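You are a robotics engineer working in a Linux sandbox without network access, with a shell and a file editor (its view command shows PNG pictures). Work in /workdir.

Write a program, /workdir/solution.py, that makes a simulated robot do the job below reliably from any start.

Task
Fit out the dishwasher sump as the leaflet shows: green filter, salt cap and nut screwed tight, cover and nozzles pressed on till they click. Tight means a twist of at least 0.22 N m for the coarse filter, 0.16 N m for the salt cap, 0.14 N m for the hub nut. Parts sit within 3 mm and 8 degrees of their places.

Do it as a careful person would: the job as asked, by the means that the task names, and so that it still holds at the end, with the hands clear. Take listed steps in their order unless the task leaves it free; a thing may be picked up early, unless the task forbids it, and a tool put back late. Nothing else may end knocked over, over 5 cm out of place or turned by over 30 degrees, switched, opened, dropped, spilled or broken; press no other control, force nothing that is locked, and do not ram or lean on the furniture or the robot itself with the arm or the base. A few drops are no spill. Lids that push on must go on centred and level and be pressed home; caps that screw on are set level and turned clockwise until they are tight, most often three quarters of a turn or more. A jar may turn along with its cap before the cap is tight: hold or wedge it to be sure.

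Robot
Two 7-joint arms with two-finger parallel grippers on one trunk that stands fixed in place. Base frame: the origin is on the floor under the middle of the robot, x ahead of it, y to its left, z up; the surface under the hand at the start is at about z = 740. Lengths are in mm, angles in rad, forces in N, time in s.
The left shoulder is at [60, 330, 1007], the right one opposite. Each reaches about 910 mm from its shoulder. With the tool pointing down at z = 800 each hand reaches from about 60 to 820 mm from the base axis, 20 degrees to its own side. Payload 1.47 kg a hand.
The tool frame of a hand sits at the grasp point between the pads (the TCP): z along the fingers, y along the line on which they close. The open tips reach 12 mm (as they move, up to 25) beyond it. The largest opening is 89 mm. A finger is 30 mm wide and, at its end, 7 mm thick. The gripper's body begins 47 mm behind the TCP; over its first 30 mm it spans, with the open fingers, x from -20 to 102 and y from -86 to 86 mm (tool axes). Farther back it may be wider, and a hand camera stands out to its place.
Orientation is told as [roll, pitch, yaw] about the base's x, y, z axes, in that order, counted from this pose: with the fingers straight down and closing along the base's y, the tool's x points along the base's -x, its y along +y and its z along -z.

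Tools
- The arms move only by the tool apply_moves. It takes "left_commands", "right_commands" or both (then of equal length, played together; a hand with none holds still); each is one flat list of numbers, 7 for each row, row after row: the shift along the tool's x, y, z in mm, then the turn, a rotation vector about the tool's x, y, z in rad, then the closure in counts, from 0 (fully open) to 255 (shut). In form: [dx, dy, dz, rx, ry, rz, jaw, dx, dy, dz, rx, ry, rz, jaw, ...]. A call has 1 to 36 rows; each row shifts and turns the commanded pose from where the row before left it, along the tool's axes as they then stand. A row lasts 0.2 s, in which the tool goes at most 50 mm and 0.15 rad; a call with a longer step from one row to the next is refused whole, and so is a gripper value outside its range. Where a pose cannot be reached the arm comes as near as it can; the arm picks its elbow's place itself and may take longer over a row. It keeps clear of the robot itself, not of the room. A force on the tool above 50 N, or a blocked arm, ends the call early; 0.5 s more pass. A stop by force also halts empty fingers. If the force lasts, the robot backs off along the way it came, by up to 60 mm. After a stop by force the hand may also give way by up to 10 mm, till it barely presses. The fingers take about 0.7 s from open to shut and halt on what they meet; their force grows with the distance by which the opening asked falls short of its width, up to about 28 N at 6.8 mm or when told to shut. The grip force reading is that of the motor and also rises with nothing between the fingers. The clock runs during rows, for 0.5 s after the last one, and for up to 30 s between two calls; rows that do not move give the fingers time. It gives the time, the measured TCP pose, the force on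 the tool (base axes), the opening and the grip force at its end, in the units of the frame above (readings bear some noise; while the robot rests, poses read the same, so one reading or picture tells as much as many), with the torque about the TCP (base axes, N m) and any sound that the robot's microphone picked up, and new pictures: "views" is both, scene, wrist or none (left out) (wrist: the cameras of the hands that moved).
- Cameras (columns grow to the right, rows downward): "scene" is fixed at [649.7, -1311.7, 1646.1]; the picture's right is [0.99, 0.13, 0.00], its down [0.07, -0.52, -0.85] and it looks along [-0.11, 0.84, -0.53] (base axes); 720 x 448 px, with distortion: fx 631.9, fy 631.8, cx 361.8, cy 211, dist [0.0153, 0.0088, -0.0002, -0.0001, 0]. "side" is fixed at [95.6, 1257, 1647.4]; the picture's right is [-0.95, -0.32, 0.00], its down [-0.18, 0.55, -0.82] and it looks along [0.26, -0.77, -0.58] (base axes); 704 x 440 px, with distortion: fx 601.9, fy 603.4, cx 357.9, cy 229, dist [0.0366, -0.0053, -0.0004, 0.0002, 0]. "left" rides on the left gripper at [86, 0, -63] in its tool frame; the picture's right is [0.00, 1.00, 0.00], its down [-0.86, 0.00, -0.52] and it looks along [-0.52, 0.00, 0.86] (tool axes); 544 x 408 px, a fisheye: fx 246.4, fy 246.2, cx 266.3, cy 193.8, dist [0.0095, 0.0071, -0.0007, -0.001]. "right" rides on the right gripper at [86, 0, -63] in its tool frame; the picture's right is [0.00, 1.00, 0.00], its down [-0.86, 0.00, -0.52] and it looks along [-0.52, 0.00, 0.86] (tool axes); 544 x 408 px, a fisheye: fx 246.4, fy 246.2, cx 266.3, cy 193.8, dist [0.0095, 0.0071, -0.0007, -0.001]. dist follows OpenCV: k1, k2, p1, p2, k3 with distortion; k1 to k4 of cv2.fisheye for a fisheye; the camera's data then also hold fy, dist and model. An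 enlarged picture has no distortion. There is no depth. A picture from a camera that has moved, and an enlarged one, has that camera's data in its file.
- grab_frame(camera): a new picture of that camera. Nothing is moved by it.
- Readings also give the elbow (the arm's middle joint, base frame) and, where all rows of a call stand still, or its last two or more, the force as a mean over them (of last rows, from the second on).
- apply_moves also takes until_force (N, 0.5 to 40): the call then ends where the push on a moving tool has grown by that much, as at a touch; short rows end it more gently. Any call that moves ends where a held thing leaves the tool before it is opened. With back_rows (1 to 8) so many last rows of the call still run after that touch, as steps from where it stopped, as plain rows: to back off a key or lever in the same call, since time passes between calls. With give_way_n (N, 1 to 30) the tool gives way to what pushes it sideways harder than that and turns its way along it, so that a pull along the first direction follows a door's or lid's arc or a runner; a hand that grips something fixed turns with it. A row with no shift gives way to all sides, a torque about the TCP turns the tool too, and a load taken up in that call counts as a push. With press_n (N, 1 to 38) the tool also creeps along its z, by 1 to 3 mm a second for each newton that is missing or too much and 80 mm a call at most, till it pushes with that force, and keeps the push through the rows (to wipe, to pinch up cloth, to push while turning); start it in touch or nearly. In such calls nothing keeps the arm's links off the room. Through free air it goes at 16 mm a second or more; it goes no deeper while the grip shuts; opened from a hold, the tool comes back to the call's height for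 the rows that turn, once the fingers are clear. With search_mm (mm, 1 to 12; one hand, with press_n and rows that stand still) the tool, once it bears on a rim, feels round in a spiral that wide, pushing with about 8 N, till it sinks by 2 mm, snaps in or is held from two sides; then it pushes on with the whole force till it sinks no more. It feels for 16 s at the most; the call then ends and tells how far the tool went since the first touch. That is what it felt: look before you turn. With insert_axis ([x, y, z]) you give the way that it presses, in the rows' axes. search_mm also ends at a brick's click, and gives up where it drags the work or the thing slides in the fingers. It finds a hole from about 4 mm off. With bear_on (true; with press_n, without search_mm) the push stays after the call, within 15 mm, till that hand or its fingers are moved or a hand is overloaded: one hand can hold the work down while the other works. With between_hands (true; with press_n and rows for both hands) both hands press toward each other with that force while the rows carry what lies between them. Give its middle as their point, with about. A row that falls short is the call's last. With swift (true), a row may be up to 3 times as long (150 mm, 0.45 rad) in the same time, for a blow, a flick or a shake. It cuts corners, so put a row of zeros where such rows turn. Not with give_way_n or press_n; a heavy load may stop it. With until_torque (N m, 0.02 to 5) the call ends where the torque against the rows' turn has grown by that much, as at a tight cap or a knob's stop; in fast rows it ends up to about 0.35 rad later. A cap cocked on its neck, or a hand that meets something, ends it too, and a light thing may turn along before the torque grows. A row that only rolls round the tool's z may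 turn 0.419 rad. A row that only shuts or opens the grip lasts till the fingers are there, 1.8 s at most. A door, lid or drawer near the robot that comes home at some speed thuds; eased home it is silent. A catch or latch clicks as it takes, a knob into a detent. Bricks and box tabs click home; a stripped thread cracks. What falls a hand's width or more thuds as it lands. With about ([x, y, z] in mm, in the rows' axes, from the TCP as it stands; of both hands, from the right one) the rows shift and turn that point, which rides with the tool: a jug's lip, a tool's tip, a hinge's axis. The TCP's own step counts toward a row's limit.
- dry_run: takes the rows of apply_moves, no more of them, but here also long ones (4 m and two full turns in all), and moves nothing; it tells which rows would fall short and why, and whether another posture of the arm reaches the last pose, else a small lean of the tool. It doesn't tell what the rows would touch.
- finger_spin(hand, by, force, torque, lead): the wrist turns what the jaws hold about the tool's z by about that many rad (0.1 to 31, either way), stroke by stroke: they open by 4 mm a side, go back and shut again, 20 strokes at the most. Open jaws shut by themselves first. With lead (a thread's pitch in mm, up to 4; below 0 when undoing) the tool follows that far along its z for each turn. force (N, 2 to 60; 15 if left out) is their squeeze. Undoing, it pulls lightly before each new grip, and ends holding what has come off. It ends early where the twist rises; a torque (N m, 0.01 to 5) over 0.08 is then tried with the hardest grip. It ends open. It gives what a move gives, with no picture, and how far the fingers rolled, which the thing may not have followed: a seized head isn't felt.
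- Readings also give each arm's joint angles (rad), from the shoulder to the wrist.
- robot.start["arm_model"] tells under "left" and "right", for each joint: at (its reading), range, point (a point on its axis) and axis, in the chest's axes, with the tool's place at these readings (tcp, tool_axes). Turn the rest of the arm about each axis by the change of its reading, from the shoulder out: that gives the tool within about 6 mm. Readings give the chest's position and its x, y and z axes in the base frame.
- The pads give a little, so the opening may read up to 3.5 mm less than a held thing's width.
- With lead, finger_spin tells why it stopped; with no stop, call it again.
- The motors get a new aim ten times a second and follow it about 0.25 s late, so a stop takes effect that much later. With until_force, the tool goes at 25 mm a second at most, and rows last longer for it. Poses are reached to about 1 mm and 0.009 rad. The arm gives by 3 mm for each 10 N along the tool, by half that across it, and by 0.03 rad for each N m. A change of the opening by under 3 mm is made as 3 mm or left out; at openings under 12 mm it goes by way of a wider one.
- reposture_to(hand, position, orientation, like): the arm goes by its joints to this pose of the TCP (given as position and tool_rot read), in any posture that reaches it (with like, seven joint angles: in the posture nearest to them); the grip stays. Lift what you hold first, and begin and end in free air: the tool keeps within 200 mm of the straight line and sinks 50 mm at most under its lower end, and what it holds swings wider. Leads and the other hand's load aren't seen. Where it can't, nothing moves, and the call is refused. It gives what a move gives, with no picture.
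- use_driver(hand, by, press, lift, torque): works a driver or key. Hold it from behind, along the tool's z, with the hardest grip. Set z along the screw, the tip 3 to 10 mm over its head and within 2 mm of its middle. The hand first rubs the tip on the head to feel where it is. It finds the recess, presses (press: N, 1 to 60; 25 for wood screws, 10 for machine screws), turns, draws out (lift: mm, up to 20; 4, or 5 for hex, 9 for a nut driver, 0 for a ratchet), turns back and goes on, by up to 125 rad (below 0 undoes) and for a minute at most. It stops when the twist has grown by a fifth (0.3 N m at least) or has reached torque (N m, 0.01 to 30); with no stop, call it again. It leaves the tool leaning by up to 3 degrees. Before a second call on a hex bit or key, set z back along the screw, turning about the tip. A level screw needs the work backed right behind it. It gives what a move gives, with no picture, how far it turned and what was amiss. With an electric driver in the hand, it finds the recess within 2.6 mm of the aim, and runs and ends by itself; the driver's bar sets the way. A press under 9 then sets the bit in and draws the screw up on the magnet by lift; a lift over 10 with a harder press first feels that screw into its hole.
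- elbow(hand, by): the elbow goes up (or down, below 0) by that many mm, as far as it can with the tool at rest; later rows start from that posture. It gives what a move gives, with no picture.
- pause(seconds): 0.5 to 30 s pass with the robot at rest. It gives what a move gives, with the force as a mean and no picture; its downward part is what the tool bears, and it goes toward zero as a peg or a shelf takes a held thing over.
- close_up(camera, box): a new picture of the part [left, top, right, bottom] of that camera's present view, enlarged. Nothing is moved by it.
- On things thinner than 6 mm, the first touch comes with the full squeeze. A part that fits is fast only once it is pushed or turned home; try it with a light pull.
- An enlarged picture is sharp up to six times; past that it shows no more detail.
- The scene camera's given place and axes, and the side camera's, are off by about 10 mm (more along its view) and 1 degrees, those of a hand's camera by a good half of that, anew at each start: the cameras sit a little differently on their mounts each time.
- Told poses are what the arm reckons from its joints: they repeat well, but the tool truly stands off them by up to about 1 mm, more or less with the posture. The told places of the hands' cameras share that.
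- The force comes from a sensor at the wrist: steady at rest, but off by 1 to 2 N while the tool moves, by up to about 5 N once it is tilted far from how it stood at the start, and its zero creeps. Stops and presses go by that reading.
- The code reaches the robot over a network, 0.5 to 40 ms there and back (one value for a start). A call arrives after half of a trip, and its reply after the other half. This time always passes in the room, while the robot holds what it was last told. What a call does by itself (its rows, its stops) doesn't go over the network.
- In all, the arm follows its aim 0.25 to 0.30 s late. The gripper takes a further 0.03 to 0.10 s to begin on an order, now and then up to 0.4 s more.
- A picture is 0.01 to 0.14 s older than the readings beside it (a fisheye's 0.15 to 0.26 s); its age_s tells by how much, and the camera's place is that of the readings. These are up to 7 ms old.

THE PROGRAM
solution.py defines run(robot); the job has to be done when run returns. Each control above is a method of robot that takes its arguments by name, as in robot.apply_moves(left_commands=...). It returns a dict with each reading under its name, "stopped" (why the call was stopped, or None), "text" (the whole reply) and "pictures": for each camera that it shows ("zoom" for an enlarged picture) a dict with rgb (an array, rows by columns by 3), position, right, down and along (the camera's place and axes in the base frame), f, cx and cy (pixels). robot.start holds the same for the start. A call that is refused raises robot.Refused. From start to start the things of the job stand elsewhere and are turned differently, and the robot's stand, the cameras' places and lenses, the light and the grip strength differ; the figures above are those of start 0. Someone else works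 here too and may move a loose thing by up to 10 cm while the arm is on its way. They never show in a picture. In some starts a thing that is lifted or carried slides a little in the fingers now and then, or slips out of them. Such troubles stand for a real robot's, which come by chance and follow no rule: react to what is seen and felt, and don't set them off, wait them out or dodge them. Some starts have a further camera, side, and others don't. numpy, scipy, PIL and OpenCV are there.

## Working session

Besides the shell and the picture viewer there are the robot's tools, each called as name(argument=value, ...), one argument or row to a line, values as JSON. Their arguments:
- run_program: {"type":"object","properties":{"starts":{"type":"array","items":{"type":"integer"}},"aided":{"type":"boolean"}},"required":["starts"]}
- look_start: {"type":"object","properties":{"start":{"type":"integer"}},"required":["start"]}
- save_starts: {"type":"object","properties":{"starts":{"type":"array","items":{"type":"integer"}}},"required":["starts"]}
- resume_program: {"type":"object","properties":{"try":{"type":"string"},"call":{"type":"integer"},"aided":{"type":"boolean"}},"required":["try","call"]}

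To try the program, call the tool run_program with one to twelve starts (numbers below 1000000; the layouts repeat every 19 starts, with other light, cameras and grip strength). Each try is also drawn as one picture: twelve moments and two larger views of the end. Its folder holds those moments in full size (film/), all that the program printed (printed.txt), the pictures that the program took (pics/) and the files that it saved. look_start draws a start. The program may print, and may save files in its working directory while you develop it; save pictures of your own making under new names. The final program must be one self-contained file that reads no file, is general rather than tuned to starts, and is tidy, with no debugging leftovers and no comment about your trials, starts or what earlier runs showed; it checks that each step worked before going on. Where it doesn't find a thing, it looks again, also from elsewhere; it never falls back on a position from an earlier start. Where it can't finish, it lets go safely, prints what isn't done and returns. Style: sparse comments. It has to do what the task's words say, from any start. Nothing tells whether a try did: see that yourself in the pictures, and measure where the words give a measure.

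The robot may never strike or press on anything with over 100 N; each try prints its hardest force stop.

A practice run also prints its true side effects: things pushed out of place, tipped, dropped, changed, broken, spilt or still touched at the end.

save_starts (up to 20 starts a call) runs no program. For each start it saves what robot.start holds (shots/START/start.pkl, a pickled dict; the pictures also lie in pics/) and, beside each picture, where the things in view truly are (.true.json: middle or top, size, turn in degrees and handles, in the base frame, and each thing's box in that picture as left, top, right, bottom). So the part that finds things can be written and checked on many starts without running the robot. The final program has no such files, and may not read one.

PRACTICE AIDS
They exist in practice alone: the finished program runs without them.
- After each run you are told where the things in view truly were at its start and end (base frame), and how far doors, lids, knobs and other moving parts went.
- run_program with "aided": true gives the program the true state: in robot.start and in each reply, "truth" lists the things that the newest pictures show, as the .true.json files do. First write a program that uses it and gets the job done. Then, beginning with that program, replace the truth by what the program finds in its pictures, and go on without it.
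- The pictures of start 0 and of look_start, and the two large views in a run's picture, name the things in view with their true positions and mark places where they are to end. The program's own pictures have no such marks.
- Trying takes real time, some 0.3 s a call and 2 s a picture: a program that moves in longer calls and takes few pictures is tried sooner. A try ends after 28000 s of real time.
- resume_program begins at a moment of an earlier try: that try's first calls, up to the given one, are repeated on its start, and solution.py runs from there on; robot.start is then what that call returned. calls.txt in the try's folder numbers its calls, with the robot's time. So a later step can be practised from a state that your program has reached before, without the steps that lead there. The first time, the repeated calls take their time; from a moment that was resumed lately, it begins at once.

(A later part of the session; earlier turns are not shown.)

run_program(
  starts=[118,119,120,121,122,123,124,125],
)

```text
start 118: the program ran to its end; ended at 1780 s after 1374 calls; force stops 0; side effects: none; picture: runs/053_start118/film.png
truly, at the start (base frame, mm): dishwasher sump middle [648.0, -87.0, 805.0], turned 177.0 degrees; pump impeller middle [439.0, 283.0, 755.0], turned -3.0 degrees; check valve middle [468.0, -29.0, 754.0], turned -166.0 degrees; sieve plate middle [713.0, 146.0, 761.0], turned -13.0 degrees; fine filter middle [573.0, 345.0, 778.0], turned 39.0 degrees; bearing ring middle [630.0, -395.0, 757.0], turned -90.0 degrees; spare spray arm middle [619.0, -485.0, 756.0], turned 0.0 degrees; pump cover middle [439.0, 64.0, 752.0], turned -15.0 degrees; coarse filter middle [598.0, 220.0, 778.0], turned 70.0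 degrees; salt cap middle [695.0, 352.0, 754.0], turned 46.0 degrees; hub nut middle [475.0, -576.0, 748.0], turned 154.0 degrees; orange nozzle middle [444.0, -237.0, 749.0], turned 27.0 degrees; teal nozzle middle [441.0, -100.0, 749.0], turned 92.0 degrees; teal nozzle middle [654.0, -279.0, 757.0], turned -154.0 degrees; teal nozzle middle [483.0, -74.0, 749.0], turned -167.0 degrees; teal nozzle middle [413.0, -145.0, 749.0], turned -10.0 degrees
truly, at the end (base frame, mm): dishwasher sump middle [648.0, -87.0, 805.0], turned 177.0 degrees; pump impeller middle [615.0, -43.0, 810.0], turned -48.0 degrees; check valve middle [559.0, -39.0, 804.0], turned -171.0 degrees; sieve plate middle [703.0, -78.0, 809.0], turned -3.0 degrees; fine filter middle [703.0, -78.0, 784.0], turned -23.0 degrees; bearing ring middle [644.0, -147.0, 842.0], turned -78.0 degrees; spare spray arm middle [644.0, -147.0, 853.0], turned -4.0 degrees; pump cover middle [615.0, -42.0, 813.0], turned -11.0 degrees; coarse filter middle [704.0, -78.0, 804.0], turned -3.0 degrees; salt cap middle [563.0, -137.0, 809.0], turned 143.0 degrees; hub nut middle [645.0, -147.0, 870.0], turned 26.0 degrees; orange nozzle middle [779.0, -157.0, 863.0], turned -109.0 degrees; teal nozzle middle [739.0, -154.0, 863.0], turned -106.0 degrees; teal nozzle middle [699.0, -151.0, 863.0], turned -68.0 degrees; teal nozzle middle [589.0, -144.0, 863.0], turned 104.0 degrees; teal nozzle middle [550.0, -141.0, 863.0], turned -101.0 degrees
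The salt cap is tight at 0.47 N m.
Setback: the coarse filter is no longer where it was.
The coarse filter is tight at 0.46 N m.
The hub nut is tight at 0.25 N m.

start 119: the program ran to its end; ended at 1734 s after 1345 calls; force stops 0; side effects: none; picture: runs/053_start119/film.png
truly, at the start (base frame, mm): dishwasher sump middle [399.0, -78.0, 805.0], turned -90.0 degrees; pump impeller middle [576.0, -69.0, 750.0], turned 153.0 degrees; check valve middle [468.0, -234.0, 754.0], turned 6.0 degrees; sieve plate middle [582.0, 319.0, 759.0], turned 35.0 degrees; fine filter middle [419.0, 428.0, 770.0], turned 2.0 degrees; bearing ring middle [418.0, -443.0, 757.0], turned -89.0 degrees; spare spray arm middle [396.0, -612.0, 753.0], turned -166.0 degrees; pump cover middle [296.0, 165.0, 760.0], turned 19.0 degrees; coarse filter middle [354.0, 244.0, 778.0], turned -20.0 degrees; salt cap middle [263.0, 361.0, 757.0], turned 174.0 degrees; hub nut middle [258.0, -307.0, 753.0], turned 127.0 degrees; orange nozzle middle [244.0, -201.0, 749.0], turned 161.0 degrees; teal nozzle middle [212.0, -366.0, 749.0], turned 141.0 degrees; teal nozzle middle [418.0, -519.0, 757.0], turned 48.0 degrees; teal nozzle middle [361.0, -246.0, 749.0], turned -1.0 degrees; teal nozzle middle [267.0, -102.0, 749.0], turned 8.0 degrees
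truly, at the end (base frame, mm): dishwasher sump middle [399.0, -78.0, 805.0], turned -89.0 degrees; pump impeller middle [356.0, -114.0, 810.0], turned 158.0 degrees; check valve middle [357.0, -171.0, 804.0], turned 22.0 degrees; sieve plate middle [386.0, -23.0, 809.0], turned -89.0 degrees; fine filter middle [386.0, -23.0, 784.0], turned -60.0 degrees; bearing ring middle [459.0, -77.0, 842.0], turned -38.0 degrees; spare spray arm middle [459.0, -77.0, 853.0], turned -89.0 degrees; pump cover middle [356.0, -115.0, 813.0], turned -10.0 degrees; coarse filter middle [385.0, -23.0, 804.0], turned 90.0 degrees; salt cap middle [454.0, -159.0, 809.0], turned -62.0 degrees; hub nut middle [459.0, -77.0, 870.0], turned -39.0 degrees; orange nozzle middle [457.0, 58.0, 863.0], turned 114.0 degrees; teal nozzle middle [457.0, 18.0, 863.0], turned -26.0 degrees; teal nozzle middle [460.0, -172.0, 863.0], turned 14.0 degrees; teal nozzle middle [458.0, -22.0, 863.0], turned 160.0 degrees; teal nozzle middle [459.0, -132.0, 863.0], turned 177.0 degrees
The salt cap is tight at 0.30 N m.
The coarse filter is tight at 0.48 N m.
The hub nut is tight at 0.34 N m.

start 120: the program ran to its end; ended at 1706 s after 1337 calls; force stops 0; side effects: none; picture: runs/053_start120/film.png
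truly, at the start (base frame, mm): dishwasher sump middle [440.0, -11.0, 805.0], turned 85.0 degrees; pump impeller middle [471.0, 487.0, 756.0], turned 67.0 degrees; check valve middle [361.0, 217.0, 762.0], turned 139.0 degrees; sieve plate middle [492.0, 381.0, 764.0], turned -87.0 degrees; fine filter middle [288.0, 180.0, 774.0], turned 97.0 degrees; bearing ring middle [427.0, -297.0, 757.0], turned -89.0 degrees; spare spray arm middle [373.0, -450.0, 755.0], turned 142.0 degrees; pump cover middle [267.0, 67.0, 752.0], turned -143.0 degrees; coarse filter middle [381.0, 376.0, 778.0], turned -53.0 degrees; salt cap middle [240.0, 284.0, 757.0], turned 134.0 degrees; hub nut middle [253.0, -5.0, 748.0], turned -72.0 degrees; orange nozzle middle [383.0, -237.0, 757.0], turned -110.0 degrees; teal nozzle middle [314.0, -303.0, 757.0], turned 48.0 degrees; teal nozzle middle [263.0, -251.0, 757.0], turned 159.0 degrees; teal nozzle middle [479.0, -255.0, 757.0], turned -118.0 degrees; teal nozzle middle [520.0, -206.0, 757.0], turned 162.0 degrees
truly, at the end (base frame, mm): dishwasher sump middle [440.0, -11.0, 805.0], turned 85.0 degrees; pump impeller middle [486.0, 21.0, 810.0], turned -11.0 degrees; check valve middle [490.0, 77.0, 804.0], turned 145.0 degrees; sieve plate middle [449.0, -67.0, 809.0], turned -95.0 degrees; fine filter middle [448.0, -67.0, 784.0], turned 122.0 degrees; bearing ring middle [380.0, -7.0, 842.0], turned -49.0 degrees; spare spray arm middle [381.0, -7.0, 853.0], turned -95.0 degrees; pump cover middle [486.0, 21.0, 813.0], turned -130.0 degrees; coarse filter middle [449.0, -67.0, 804.0], turned -95.0 degrees; salt cap middle [393.0, 75.0, 809.0], turned -21.0 degrees; hub nut middle [380.0, -6.0, 870.0], turned 100.0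 degrees; orange nozzle middle [369.0, -141.0, 863.0], turned -71.0 degrees; teal nozzle middle [389.0, 88.0, 863.0], turned 117.0 degrees; teal nozzle middle [372.0, -101.0, 863.0], turned 147.0 degrees; teal nozzle middle [385.0, 48.0, 863.0], turned 159.0 degrees; teal nozzle middle [376.0, -61.0, 863.0], turned -169.0 degrees
The salt cap is tight at 0.42 N m.
The coarse filter is tight at 0.51 N m.
The hub nut is tight at 0.24 N m.

start 121: the program ran to its end; ended at 1739 s after 1349 calls; force stops 0; side effects: none; picture: runs/053_start121/film.png
truly, at the start (base frame, mm): dishwasher sump middle [606.0, 50.0, 805.0], turned 91.0 degrees; pump impeller middle [595.0, 298.0, 758.0], turned -17.0 degrees; check valve middle [664.0, 231.0, 754.0], turned 5.0 degrees; sieve plate middle [705.0, 449.0, 764.0], turned 76.0 degrees; fine filter middle [539.0, 539.0, 778.0], turned -95.0 degrees; bearing ring middle [610.0, -255.0, 757.0], turned -90.0 degrees; spare spray arm middle [671.0, -345.0, 756.0], turned -6.0 degrees; pump cover middle [440.0, 449.0, 758.0], turned -34.0 degrees; coarse filter middle [587.0, 404.0, 778.0], turned -96.0 degrees; salt cap middle [520.0, 336.0, 757.0], turned 83.0 degrees; hub nut middle [744.0, 118.0, 748.0], turned -84.0 degrees; orange nozzle middle [571.0, -439.0, 749.0], turned 123.0 degrees; teal nozzle middle [607.0, -151.0, 757.0], turned 148.0 degrees; teal nozzle middle [744.0, -109.0, 749.0], turned -14.0 degrees; teal nozzle middle [522.0, -413.0, 749.0], turned 103.0 degrees; teal nozzle middle [403.0, -272.0, 749.0], turned -180.0 degrees
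truly, at the end (base frame, mm): dishwasher sump middle [606.0, 50.0, 805.0], turned 91.0 degrees; pump impeller middle [648.0, 87.0, 810.0], turned -40.0 degrees; check valve middle [647.0, 142.0, 804.0], turned -5.0 degrees; sieve plate middle [619.0, -5.0, 809.0], turned 91.0 degrees; fine filter middle [620.0, -5.0, 784.0], turned -167.0 degrees; bearing ring middle [546.0, 48.0, 842.0], turned -58.0 degrees; spare spray arm middle [545.0, 49.0, 853.0], turned 91.0 degrees; pump cover middle [648.0, 87.0, 813.0], turned -91.0 degrees; coarse filter middle [620.0, -5.0, 804.0], turned -89.0 degrees; salt cap middle [551.0, 131.0, 809.0], turned -101.0 degrees; hub nut middle [546.0, 49.0, 870.0], turned 65.0 degrees; orange nozzle middle [543.0, 184.0, 863.0], turned 170.0 degrees; teal nozzle middle [547.0, -6.0, 863.0], turned -178.0 degrees; teal nozzle middle [544.0, 104.0, 863.0], turned -176.0 degrees; teal nozzle middle [547.0, -46.0, 863.0], turned 174.0 degrees; teal nozzle middle [543.0, 144.0, 863.0], turned 166.0 degrees
The salt cap is tight at 0.30 N m.
The coarse filter is tight at 0.48 N m.
The hub nut is tight at 0.27 N m.

start 122: the program ran to its end; ended at 1628 s after 1285 calls; force stops 0; side effects: none; picture: runs/053_start122/film.png
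truly, at the start (base frame, mm): dishwasher sump middle [470.0, 61.0, 805.0], turned -30.0 degrees; pump impeller middle [464.0, 265.0, 758.0], turned 159.0 degrees; check valve middle [278.0, 89.0, 754.0], turned -99.0 degrees; sieve plate middle [656.0, 371.0, 754.0], turned 54.0 degrees; fine filter middle [394.0, 576.0, 770.0], turned -76.0 degrees; bearing ring middle [463.0, -274.0, 757.0], turned -87.0 degrees; spare spray arm middle [441.0, -405.0, 756.0], turned -7.0 degrees; pump cover middle [281.0, 257.0, 757.0], turned -165.0 degrees; coarse filter middle [430.0, 375.0, 778.0], turned -90.0 degrees; salt cap middle [306.0, 480.0, 757.0], turned -166.0 degrees; hub nut middle [492.0, -164.0, 756.0], turned 153.0 degrees; orange nozzle middle [367.0, -142.0, 749.0], turned 178.0 degrees; teal nozzle middle [257.0, -183.0, 749.0], turned 26.0 degrees; teal nozzle middle [343.0, -227.0, 757.0], turned -162.0 degrees; teal nozzle middle [264.0, -257.0, 749.0], turned 123.0 degrees; teal nozzle middle [257.0, -39.0, 749.0], turned -32.0 degrees
truly, at the end (base frame, mm): dishwasher sump middle [469.0, 61.0, 805.0], turned -29.0 degrees; pump impeller middle [480.0, 6.0, 810.0], turned 132.0 degrees; check valve middle [528.0, -22.0, 804.0], turned -97.0 degrees; sieve plate middle [416.0, 76.0, 809.0], turned -30.0 degrees; fine filter middle [415.0, 76.0, 784.0], turned -147.0 degrees; bearing ring middle [498.0, 113.0, 842.0], turned -48.0 degrees; spare spray arm middle [499.0, 113.0, 853.0], turned -29.0 degrees; pump cover middle [480.0, 5.0, 813.0], turned 157.0 degrees; coarse filter middle [415.0, 76.0, 804.0], turned -30.0 degrees; salt cap middle [567.0, 67.0, 809.0], turned -38.0 degrees; hub nut middle [499.0, 113.0, 870.0], turned 6.0 degrees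; orange nozzle middle [381.0, 179.0, 863.0], turned -144.0 degrees; teal nozzle middle [416.0, 160.0, 863.0], turned 177.0 degrees; teal nozzle middle [546.0, 86.0, 863.0], turned 136.0 degrees; teal nozzle middle [581.0, 67.0, 863.0], turned 83.0 degrees; teal nozzle middle [451.0, 140.0, 863.0], turned 56.0 degrees
The salt cap is tight at 0.76 N m.
The coarse filter is tight at 0.49 N m.
The hub nut is tight at 0.21 N m.

start 123: the program ran to its end; ended at 1763 s after 1363 calls; force stops 0; side effects: none; picture: runs/053_start123/film.png
truly, at the start (base frame, mm): dishwasher sump middle [527.0, 148.0, 805.0], turned -91.0 degrees; pump impeller middle [632.0, 320.0, 758.0], turned -99.0 degrees; check valve middle [469.0, 315.0, 762.0], turned -139.0 degrees; sieve plate middle [677.0, 499.0, 757.0], turned -97.0 degrees; fine filter middle [475.0, 576.0, 776.0], turned 67.0 degrees; bearing ring middle [524.0, -200.0, 757.0], turned -90.0 degrees; spare spray arm middle [602.0, -412.0, 748.0], turned 169.0 degrees; pump cover middle [380.0, 366.0, 760.0], turned -145.0 degrees; coarse filter middle [444.0, 452.0, 778.0], turned -94.0 degrees; salt cap middle [353.0, 479.0, 757.0], turned 119.0 degrees; hub nut middle [431.0, -25.0, 748.0], turned 24.0 degrees; orange nozzle middle [342.0, -202.0, 749.0], turned 179.0 degrees; teal nozzle middle [367.0, 65.0, 749.0], turned 112.0 degrees; teal nozzle middle [365.0, 28.0, 749.0], turned -92.0 degrees; teal nozzle middle [488.0, -156.0, 757.0], turned -171.0 degrees; teal nozzle middle [448.0, -265.0, 757.0], turned -157.0 degrees
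truly, at the end (base frame, mm): dishwasher sump middle [528.0, 148.0, 805.0], turned -91.0 degrees; pump impeller middle [484.0, 113.0, 810.0], turned -126.0 degrees; check valve middle [482.0, 57.0, 804.0], turned -165.0 degrees; sieve plate middle [516.0, 203.0, 809.0], turned -91.0 degrees; fine filter middle [516.0, 203.0, 784.0], turned 11.0 degrees; bearing ring middle [588.0, 147.0, 842.0], turned -63.0 degrees; spare spray arm middle [588.0, 147.0, 853.0], turned -91.0 degrees; pump cover middle [484.0, 113.0, 813.0], turned -172.0 degrees; coarse filter middle [516.0, 203.0, 804.0], turned -92.0 degrees; salt cap middle [580.0, 65.0, 809.0], turned -128.0 degrees; hub nut middle [588.0, 147.0, 870.0], turned -128.0 degrees; orange nozzle middle [584.0, 12.0, 863.0], turned -141.0 degrees; teal nozzle middle [589.0, 202.0, 863.0], turned 175.0 degrees; teal nozzle middle [586.0, 92.0, 863.0], turned -167.0 degrees; teal nozzle middle [585.0, 52.0, 863.0], turned -101.0 degrees; teal nozzle middle [590.0, 242.0, 863.0], turned -180.0 degrees
The salt cap is tight at 0.35 N m.
The coarse filter is tight at 0.48 N m.
The hub nut is tight at 0.23 N m.
Setback: the orange nozzle is no longer where it was.

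start 124: the program ran to its end; ended at 1635 s after 1306 calls; force stops 0; side effects: none; picture: runs/053_start124/film.png
truly, at the start (base frame, mm): dishwasher sump middle [475.0, -26.0, 805.0], turned -5.0 degrees; pump impeller middle [685.0, 194.0, 750.0], turned 170.0 degrees; check valve middle [533.0, 177.0, 762.0], turned 11.0 degrees; sieve plate middle [441.0, 384.0, 757.0], turned -29.0 degrees; fine filter middle [302.0, 412.0, 775.0], turned 109.0 degrees; bearing ring middle [481.0, -338.0, 757.0], turned -89.0 degrees; spare spray arm middle [472.0, -428.0, 756.0], turned 1.0 degrees; pump cover middle [569.0, 301.0, 760.0], turned -149.0 degrees; coarse filter middle [419.0, 260.0, 778.0], turned -93.0 degrees; salt cap middle [268.0, 262.0, 755.0], turned 120.0 degrees; hub nut middle [299.0, -156.0, 748.0], turned -162.0 degrees; orange nozzle middle [573.0, -260.0, 757.0], turned 19.0 degrees; teal nozzle middle [291.0, -33.0, 749.0], turned 122.0 degrees; teal nozzle middle [440.0, -528.0, 749.0], turned 61.0 degrees; teal nozzle middle [546.0, -515.0, 749.0], turned -16.0 degrees; teal nozzle middle [561.0, -366.0, 757.0], turned -124.0 degrees
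truly, at the end (base frame, mm): dishwasher sump middle [476.0, -26.0, 805.0], turned -5.0 degrees; pump impeller middle [507.0, -72.0, 810.0], turned 139.0 degrees; check valve middle [563.0, -77.0, 804.0], turned -12.0 degrees; sieve plate middle [420.0, -33.0, 809.0], turned -5.0 degrees; fine filter middle [420.0, -34.0, 784.0], turned 26.0 degrees; bearing ring middle [481.0, 34.0, 842.0], turned -38.0 degrees; spare spray arm middle [481.0, 33.0, 853.0], turned -5.0 degrees; pump cover middle [507.0, -72.0, 813.0], turned 172.0 degrees; coarse filter middle [420.0, -34.0, 804.0], turned -7.0 degrees; salt cap middle [562.0, 20.0, 809.0], turned -107.0 degrees; hub nut middle [481.0, 34.0, 870.0], turned 47.0 degrees; orange nozzle middle [347.0, 45.0, 863.0], turned 157.0 degrees; teal nozzle middle [536.0, 29.0, 863.0], turned -79.0 degrees; teal nozzle middle [387.0, 41.0, 863.0], turned -115.0 degrees; teal nozzle middle [576.0, 25.0, 863.0], turned 105.0 degrees; teal nozzle middle [427.0, 38.0, 863.0], turned -105.0 degrees
The salt cap is tight at 0.71 N m.
The coarse filter is tight at 0.43 N m.
The hub nut is tight at 0.42 N m.

start 125: the program ran to its end; ended at 1585 s after 1270 calls; force stops 0; side effects: none; picture: runs/053_start125/film.png
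truly, at the start (base frame, mm): dishwasher sump middle [537.0, -77.0, 805.0], turned -87.0 degrees; pump impeller middle [695.0, 169.0, 750.0], turned 98.0 degrees; check valve middle [309.0, 334.0, 751.0], turned 69.0 degrees; sieve plate middle [600.0, 260.0, 764.0], turned -90.0 degrees; fine filter middle [423.0, 424.0, 770.0], turned -126.0 degrees; bearing ring middle [531.0, -426.0, 757.0], turned -89.0 degrees; spare spray arm middle [562.0, -543.0, 756.0], turned 172.0 degrees; pump cover middle [587.0, 374.0, 758.0], turned -111.0 degrees; coarse filter middle [498.0, 245.0, 778.0], turned -99.0 degrees; salt cap middle [371.0, 189.0, 757.0], turned -167.0 degrees; hub nut middle [464.0, -260.0, 748.0], turned 93.0 degrees; orange nozzle middle [386.0, -204.0, 749.0], turned -105.0 degrees; teal nozzle middle [603.0, -416.0, 757.0], turned -12.0 degrees; teal nozzle middle [322.0, -490.0, 749.0], turned 102.0 degrees; teal nozzle middle [560.0, -260.0, 749.0], turned -37.0 degrees; teal nozzle middle [332.0, -156.0, 749.0], turned -180.0 degrees
truly, at the end (base frame, mm): dishwasher sump middle [537.0, -77.0, 805.0], turned -87.0 degrees; pump impeller middle [495.0, -115.0, 810.0], turned 74.0 degrees; check valve middle [499.0, -170.0, 804.0], turned -48.0 degrees; sieve plate middle [520.0, -22.0, 809.0], turned 93.0 degrees; fine filter middle [520.0, -23.0, 784.0], turned -176.0 degrees; bearing ring middle [597.0, -73.0, 842.0], turned -54.0 degrees; spare spray arm middle [596.0, -73.0, 853.0], turned -87.0 degrees; pump cover middle [495.0, -115.0, 813.0], turned 176.0 degrees; coarse filter middle [521.0, -22.0, 804.0], turned -87.0 degrees; salt cap middle [595.0, -156.0, 809.0], turned -52.0 degrees; hub nut middle [596.0, -74.0, 870.0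], turned -73.0 degrees; orange nozzle middle [590.0, 61.0, 863.0], turned 69.0 degrees; teal nozzle middle [592.0, 22.0, 863.0], turned 136.0 degrees; teal nozzle middle [601.0, -168.0, 863.0], turned -123.0 degrees; teal nozzle middle [594.0, -18.0, 863.0], turned 156.0 degrees; teal nozzle middle [599.0, -128.0, 863.0], turned -164.0 degrees
The salt cap is tight at 0.43 N m.
The coarse filter is tight at 0.47 N m.
The hub nut is tight at 0.33 N m.
```

```bash
cd /workdir; for s in 122 124; do awk '/> screw salt/{p=1} /> inspect/{p=0} p' runs/053_start$s/log.txt | tail -12 | cut -c1-190; done;  awk '/> screw hub/{p=1} /> inspect/{p=0} p' runs/053_start122/log.txt | tail -26 | cut -c1-150
```

```text
 335  458.5       . l apply 3  [566.9  67.3 827.1] F [-0.2 -0.1 -0.1] Tz 0.19 w 56.1 
 336  459.7       . l apply 3  [566.9  67.3 827. ] F [-0.3 -0.1  0. ] Tz 0.2 w 56.1 
 337  460.9       . l apply 3  [566.9  67.3 827. ] F [-0.2  0.2 -0.1] Tz 0.23 w 56.1 
 338  462.0       . l apply 3  [566.9  67.3 827. ] F [ 0.1  0.3 -0.2] Tz 0.26 w 56.1 
 339  463.2       . l apply 3  [566.9  67.3 827. ] F [ 0.   0.3 -0.2] Tz 0.27 w 56.1 
 340  464.3       . l apply 3  [566.9  67.3 827. ] F [-0.2  0.1 -0.2] Tz 0.3 w 56.1 
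 341  465.5       . l apply 3  [566.9  67.3 826.9] F [-0.2 -0.2 -0.2] Tz 0.3 w 56.1 
 342  466.7       . l apply 3  [566.9  67.3 826.9] F [-0.2 -0.2 -0.2] Tz 0.31 w 56.1 
 343  467.8       . l apply 3  [567.   67.2 826.9] F [0.  0.2 0. ] Tz 0.3 w 56.1 
 344  469.0       . l apply 3  [567.   67.2 826.9] F [-0.1 -0.4 -0.1] Tz 0.77 w 56.1 
 345  469.9       . l apply 1  [566.9  67.2 826.9] F [ 0.1  0.2 -0.1] Tz 0.01 w 69.3 
 346  471.1       . l apply 3  [566.9  67.2 857.4] F [ 0.1  0.2 -0.5] Tz 0.01 w 69.3 
 366  498.6       . r apply 3  [560.4  21.1 825.9] F [-0.2  0.3  0.3] Tz 0.2 w 56.4 
 367  499.8       . r apply 3  [560.4  21.1 825.9] F [-0.4  0.3  0.4] Tz 0.22 w 56.4 
 368  500.9       . r apply 3  [560.4  21.2 825.8] F [-0.1  0.1  0.5] Tz 0.24 w 56.4 
 369  502.1       . r apply 3  [560.4  21.2 825.8] F [-0.4  0.7  0.3] Tz 0.26 w 56.4 
 370  503.2       . r apply 3  [560.3  21.2 825.8] F [-0.4  0.3  0.8] Tz 0.27 w 56.0 
 371  504.4       . r apply 3  [560.3  21.2 825.8] F [-0.2  0.2  0.4] Tz 0.28 w 56.0 
 372  505.5       . r apply 3  [560.3  21.3 825.8] F [0.2 0.  0.3] Tz 0.3 w 56.0 
 373  506.7       . r apply 3  [560.3  21.3 825.8] F [-0.1 -0.1  0.5] Tz 0.3 w 56.0 
 374  507.8       . r apply 3  [560.2  21.3 825.7] F [-0.3  0.2  0.2] Tz 0.3 w 56.0 
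 375  509.0       . r apply 3  [560.3  21.3 825.8] F [-0.2 -0.1  0.6] Tz 0.72 w 56.0 
 376  509.9       . r apply 1  [560.6  20.9 825.7] F [-0.1  0.6  0.3] Tz 0.01 w 69.2 
 377  511.1       . r apply 3  [560.7  21.2 855.9] F [-0.3  0.5 -0.2] Tz 0.0 w 69.2 
 693  899.7       . r apply 3  [498.7 112.  895.8] F [0.3 0.  0.1] Tz 0.01 w 41.9 
 694  900.7       . r apply 1  [498.6 112.6 896.2] F [0.8 1.1 0.1] Tz 0.01 w 29.7 
 695  910.4       . r apply 36 {'until_torque': 0.08} [498.7 112.3 894.3] F [ 0.8  0.1 -2.6] Tz 0.01 w 29.7 
 696  912.5       . r apply 1  [498.8 112.5 895.2] F [ 0.2  0.3 -0.1] Tz 0.0 w 42.2 
 697  920.3       . r apply 36  [498.3 111.6 893.2] F [-0.1  0.2 -0.2] Tz 0.0 w 42.2 
 698  921.6       . r apply 3  [498.1 112.6 893.5] F [0. 0. 0.] Tz 0.0 w 42.2 
 699  923.1       . r apply 1  [498.3 112.6 893.7] F [0.2 0.4 0.1] Tz 0.0 w 29.7 
 700  934.8       . r apply 36 {'until_torque': 0.08} [498.5 111.7 892.1] F [ 0.6  0.4 -2.3] Tz -0.02 w 29.7 
 701  936.6       . r apply 1  [498.6 111.7 893.1] F [-0.1 -0.2 -0.2] Tz 0.01 w 41.9 
 702  944.3       . r apply 36  [498.1 112.6 893.2] F [ 0.   0.  -0.1] Tz -0.01 w 41.9 
 703  945.5       . r apply 3  [498.2 112.4 893.7] F [ 0.1 -0.1 -0.1] Tz 0.0 w 41.9 
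 704  946.2       . r apply 1  [498.4 112.1 890. ] F [0.1 0.  0.1] Tz 0.0 w 41.9 
 705  947.2       . r apply 1  [498.4 112.4 890.3] F [ 1.1  0.9 -0.2] Tz -0.03 w 29.7 
 706  953.4       . r apply 20 {'until_torque': 0.08} [499.2 112.6 889.6] F [2.7 1.8 0.1] Tz 0.02 w 29.7 
 707  955.1       . r apply 26 {'until_torque': 0.08} [499.2 112.6 889.6] F [0.1 0.7 0.3] Tz -0.09 w 29.7 stopped in row 4 (right hand): the torque gr
 708  956.3       . r apply 3  [499.2 112.6 889.5] F [-0.1  0.   0.1] Tz 0.09 w 29.7 
 709  957.4       . r apply 3  [499.2 112.6 889.5] F [ 0.5 -0.1 -0.2] Tz 0.12 w 29.7 
 710  958.6       . r apply 3  [499.2 112.6 889.4] F [0.3 0.  0.2] Tz 0.11 w 29.7 
 711  959.8       . r apply 3  [499.2 112.5 889.4] F [ 0.1 -0.2  0.1] Tz 0.12 w 29.0 
 712  960.9       . r apply 3  [499.2 112.5 889.5] F [ 0.4 -0.3  0.2] Tz 0.17 w 29.0 
 713  962.1       . r apply 3  [499.2 112.6 889.5] F [ 0.5  0.  -0.4] Tz 0.17 w 29.0 
 714  963.2       . r apply 3  [499.2 112.6 889.4] F [ 0.  -0.6  0.2] Tz 0.17 w 29.0 
 715  964.4       . r apply 3  [499.1 112.6 889.4] F [ 0.  -0.1  0.2] Tz 0.18 w 29.0 
 716  965.6       . r apply 3  [499.2 112.5 889.4] F [0.1 0.1 0.1] Tz 0.22 w 29.0 
 717  966.5       . r apply 1  [499.2 112.5 889.5] F [ 0.2 -0.3  0.3] Tz 0.01 w 42.2 
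 718  967.7       . r apply 3  [498.8 112.  920.2] F [-0.3  0.4 -0.1] Tz -0.01 w 42.2 
```

```bash
cd /workdir && ls && cat dev/config.json && cat mk.sh && grep -n "thread=" src/b_parts.py
```

```text
__pycache__
build.sh
dev
keep
mk.sh
pics
py
runs
shots
solution.py
src
start0
{}
#!/bin/sh
# mk.sh [final] : builds solution.py
cd /workdir
F="src/a_geom.py src/b_parts.py src/c_vision.py src/c2_spot.py src/d_arm.py src/e_plan.py src/f_robot.py src/g_job.py"
if [ "$1" = final ]; then ./build.sh $F; else ./build.sh $F dev/hook.py; fi
20:                 thread=None, clicks=False):
64:                tilts=(0, 90), grip=(57, 6), waist=(57, 9), seat=(*NECK, DECK), entry=15, thread=(4, 1.5, 0.16, 0.32))
76:                     thread=(4, 0.77, 0.22, 0.42))
84:           tilts=(0, 90), grip=(30, 4.5), waist=(30, 8), seat=(*TOWER, 121), entry=10, thread=(2, 4.5, 0.14, 0.24))
```

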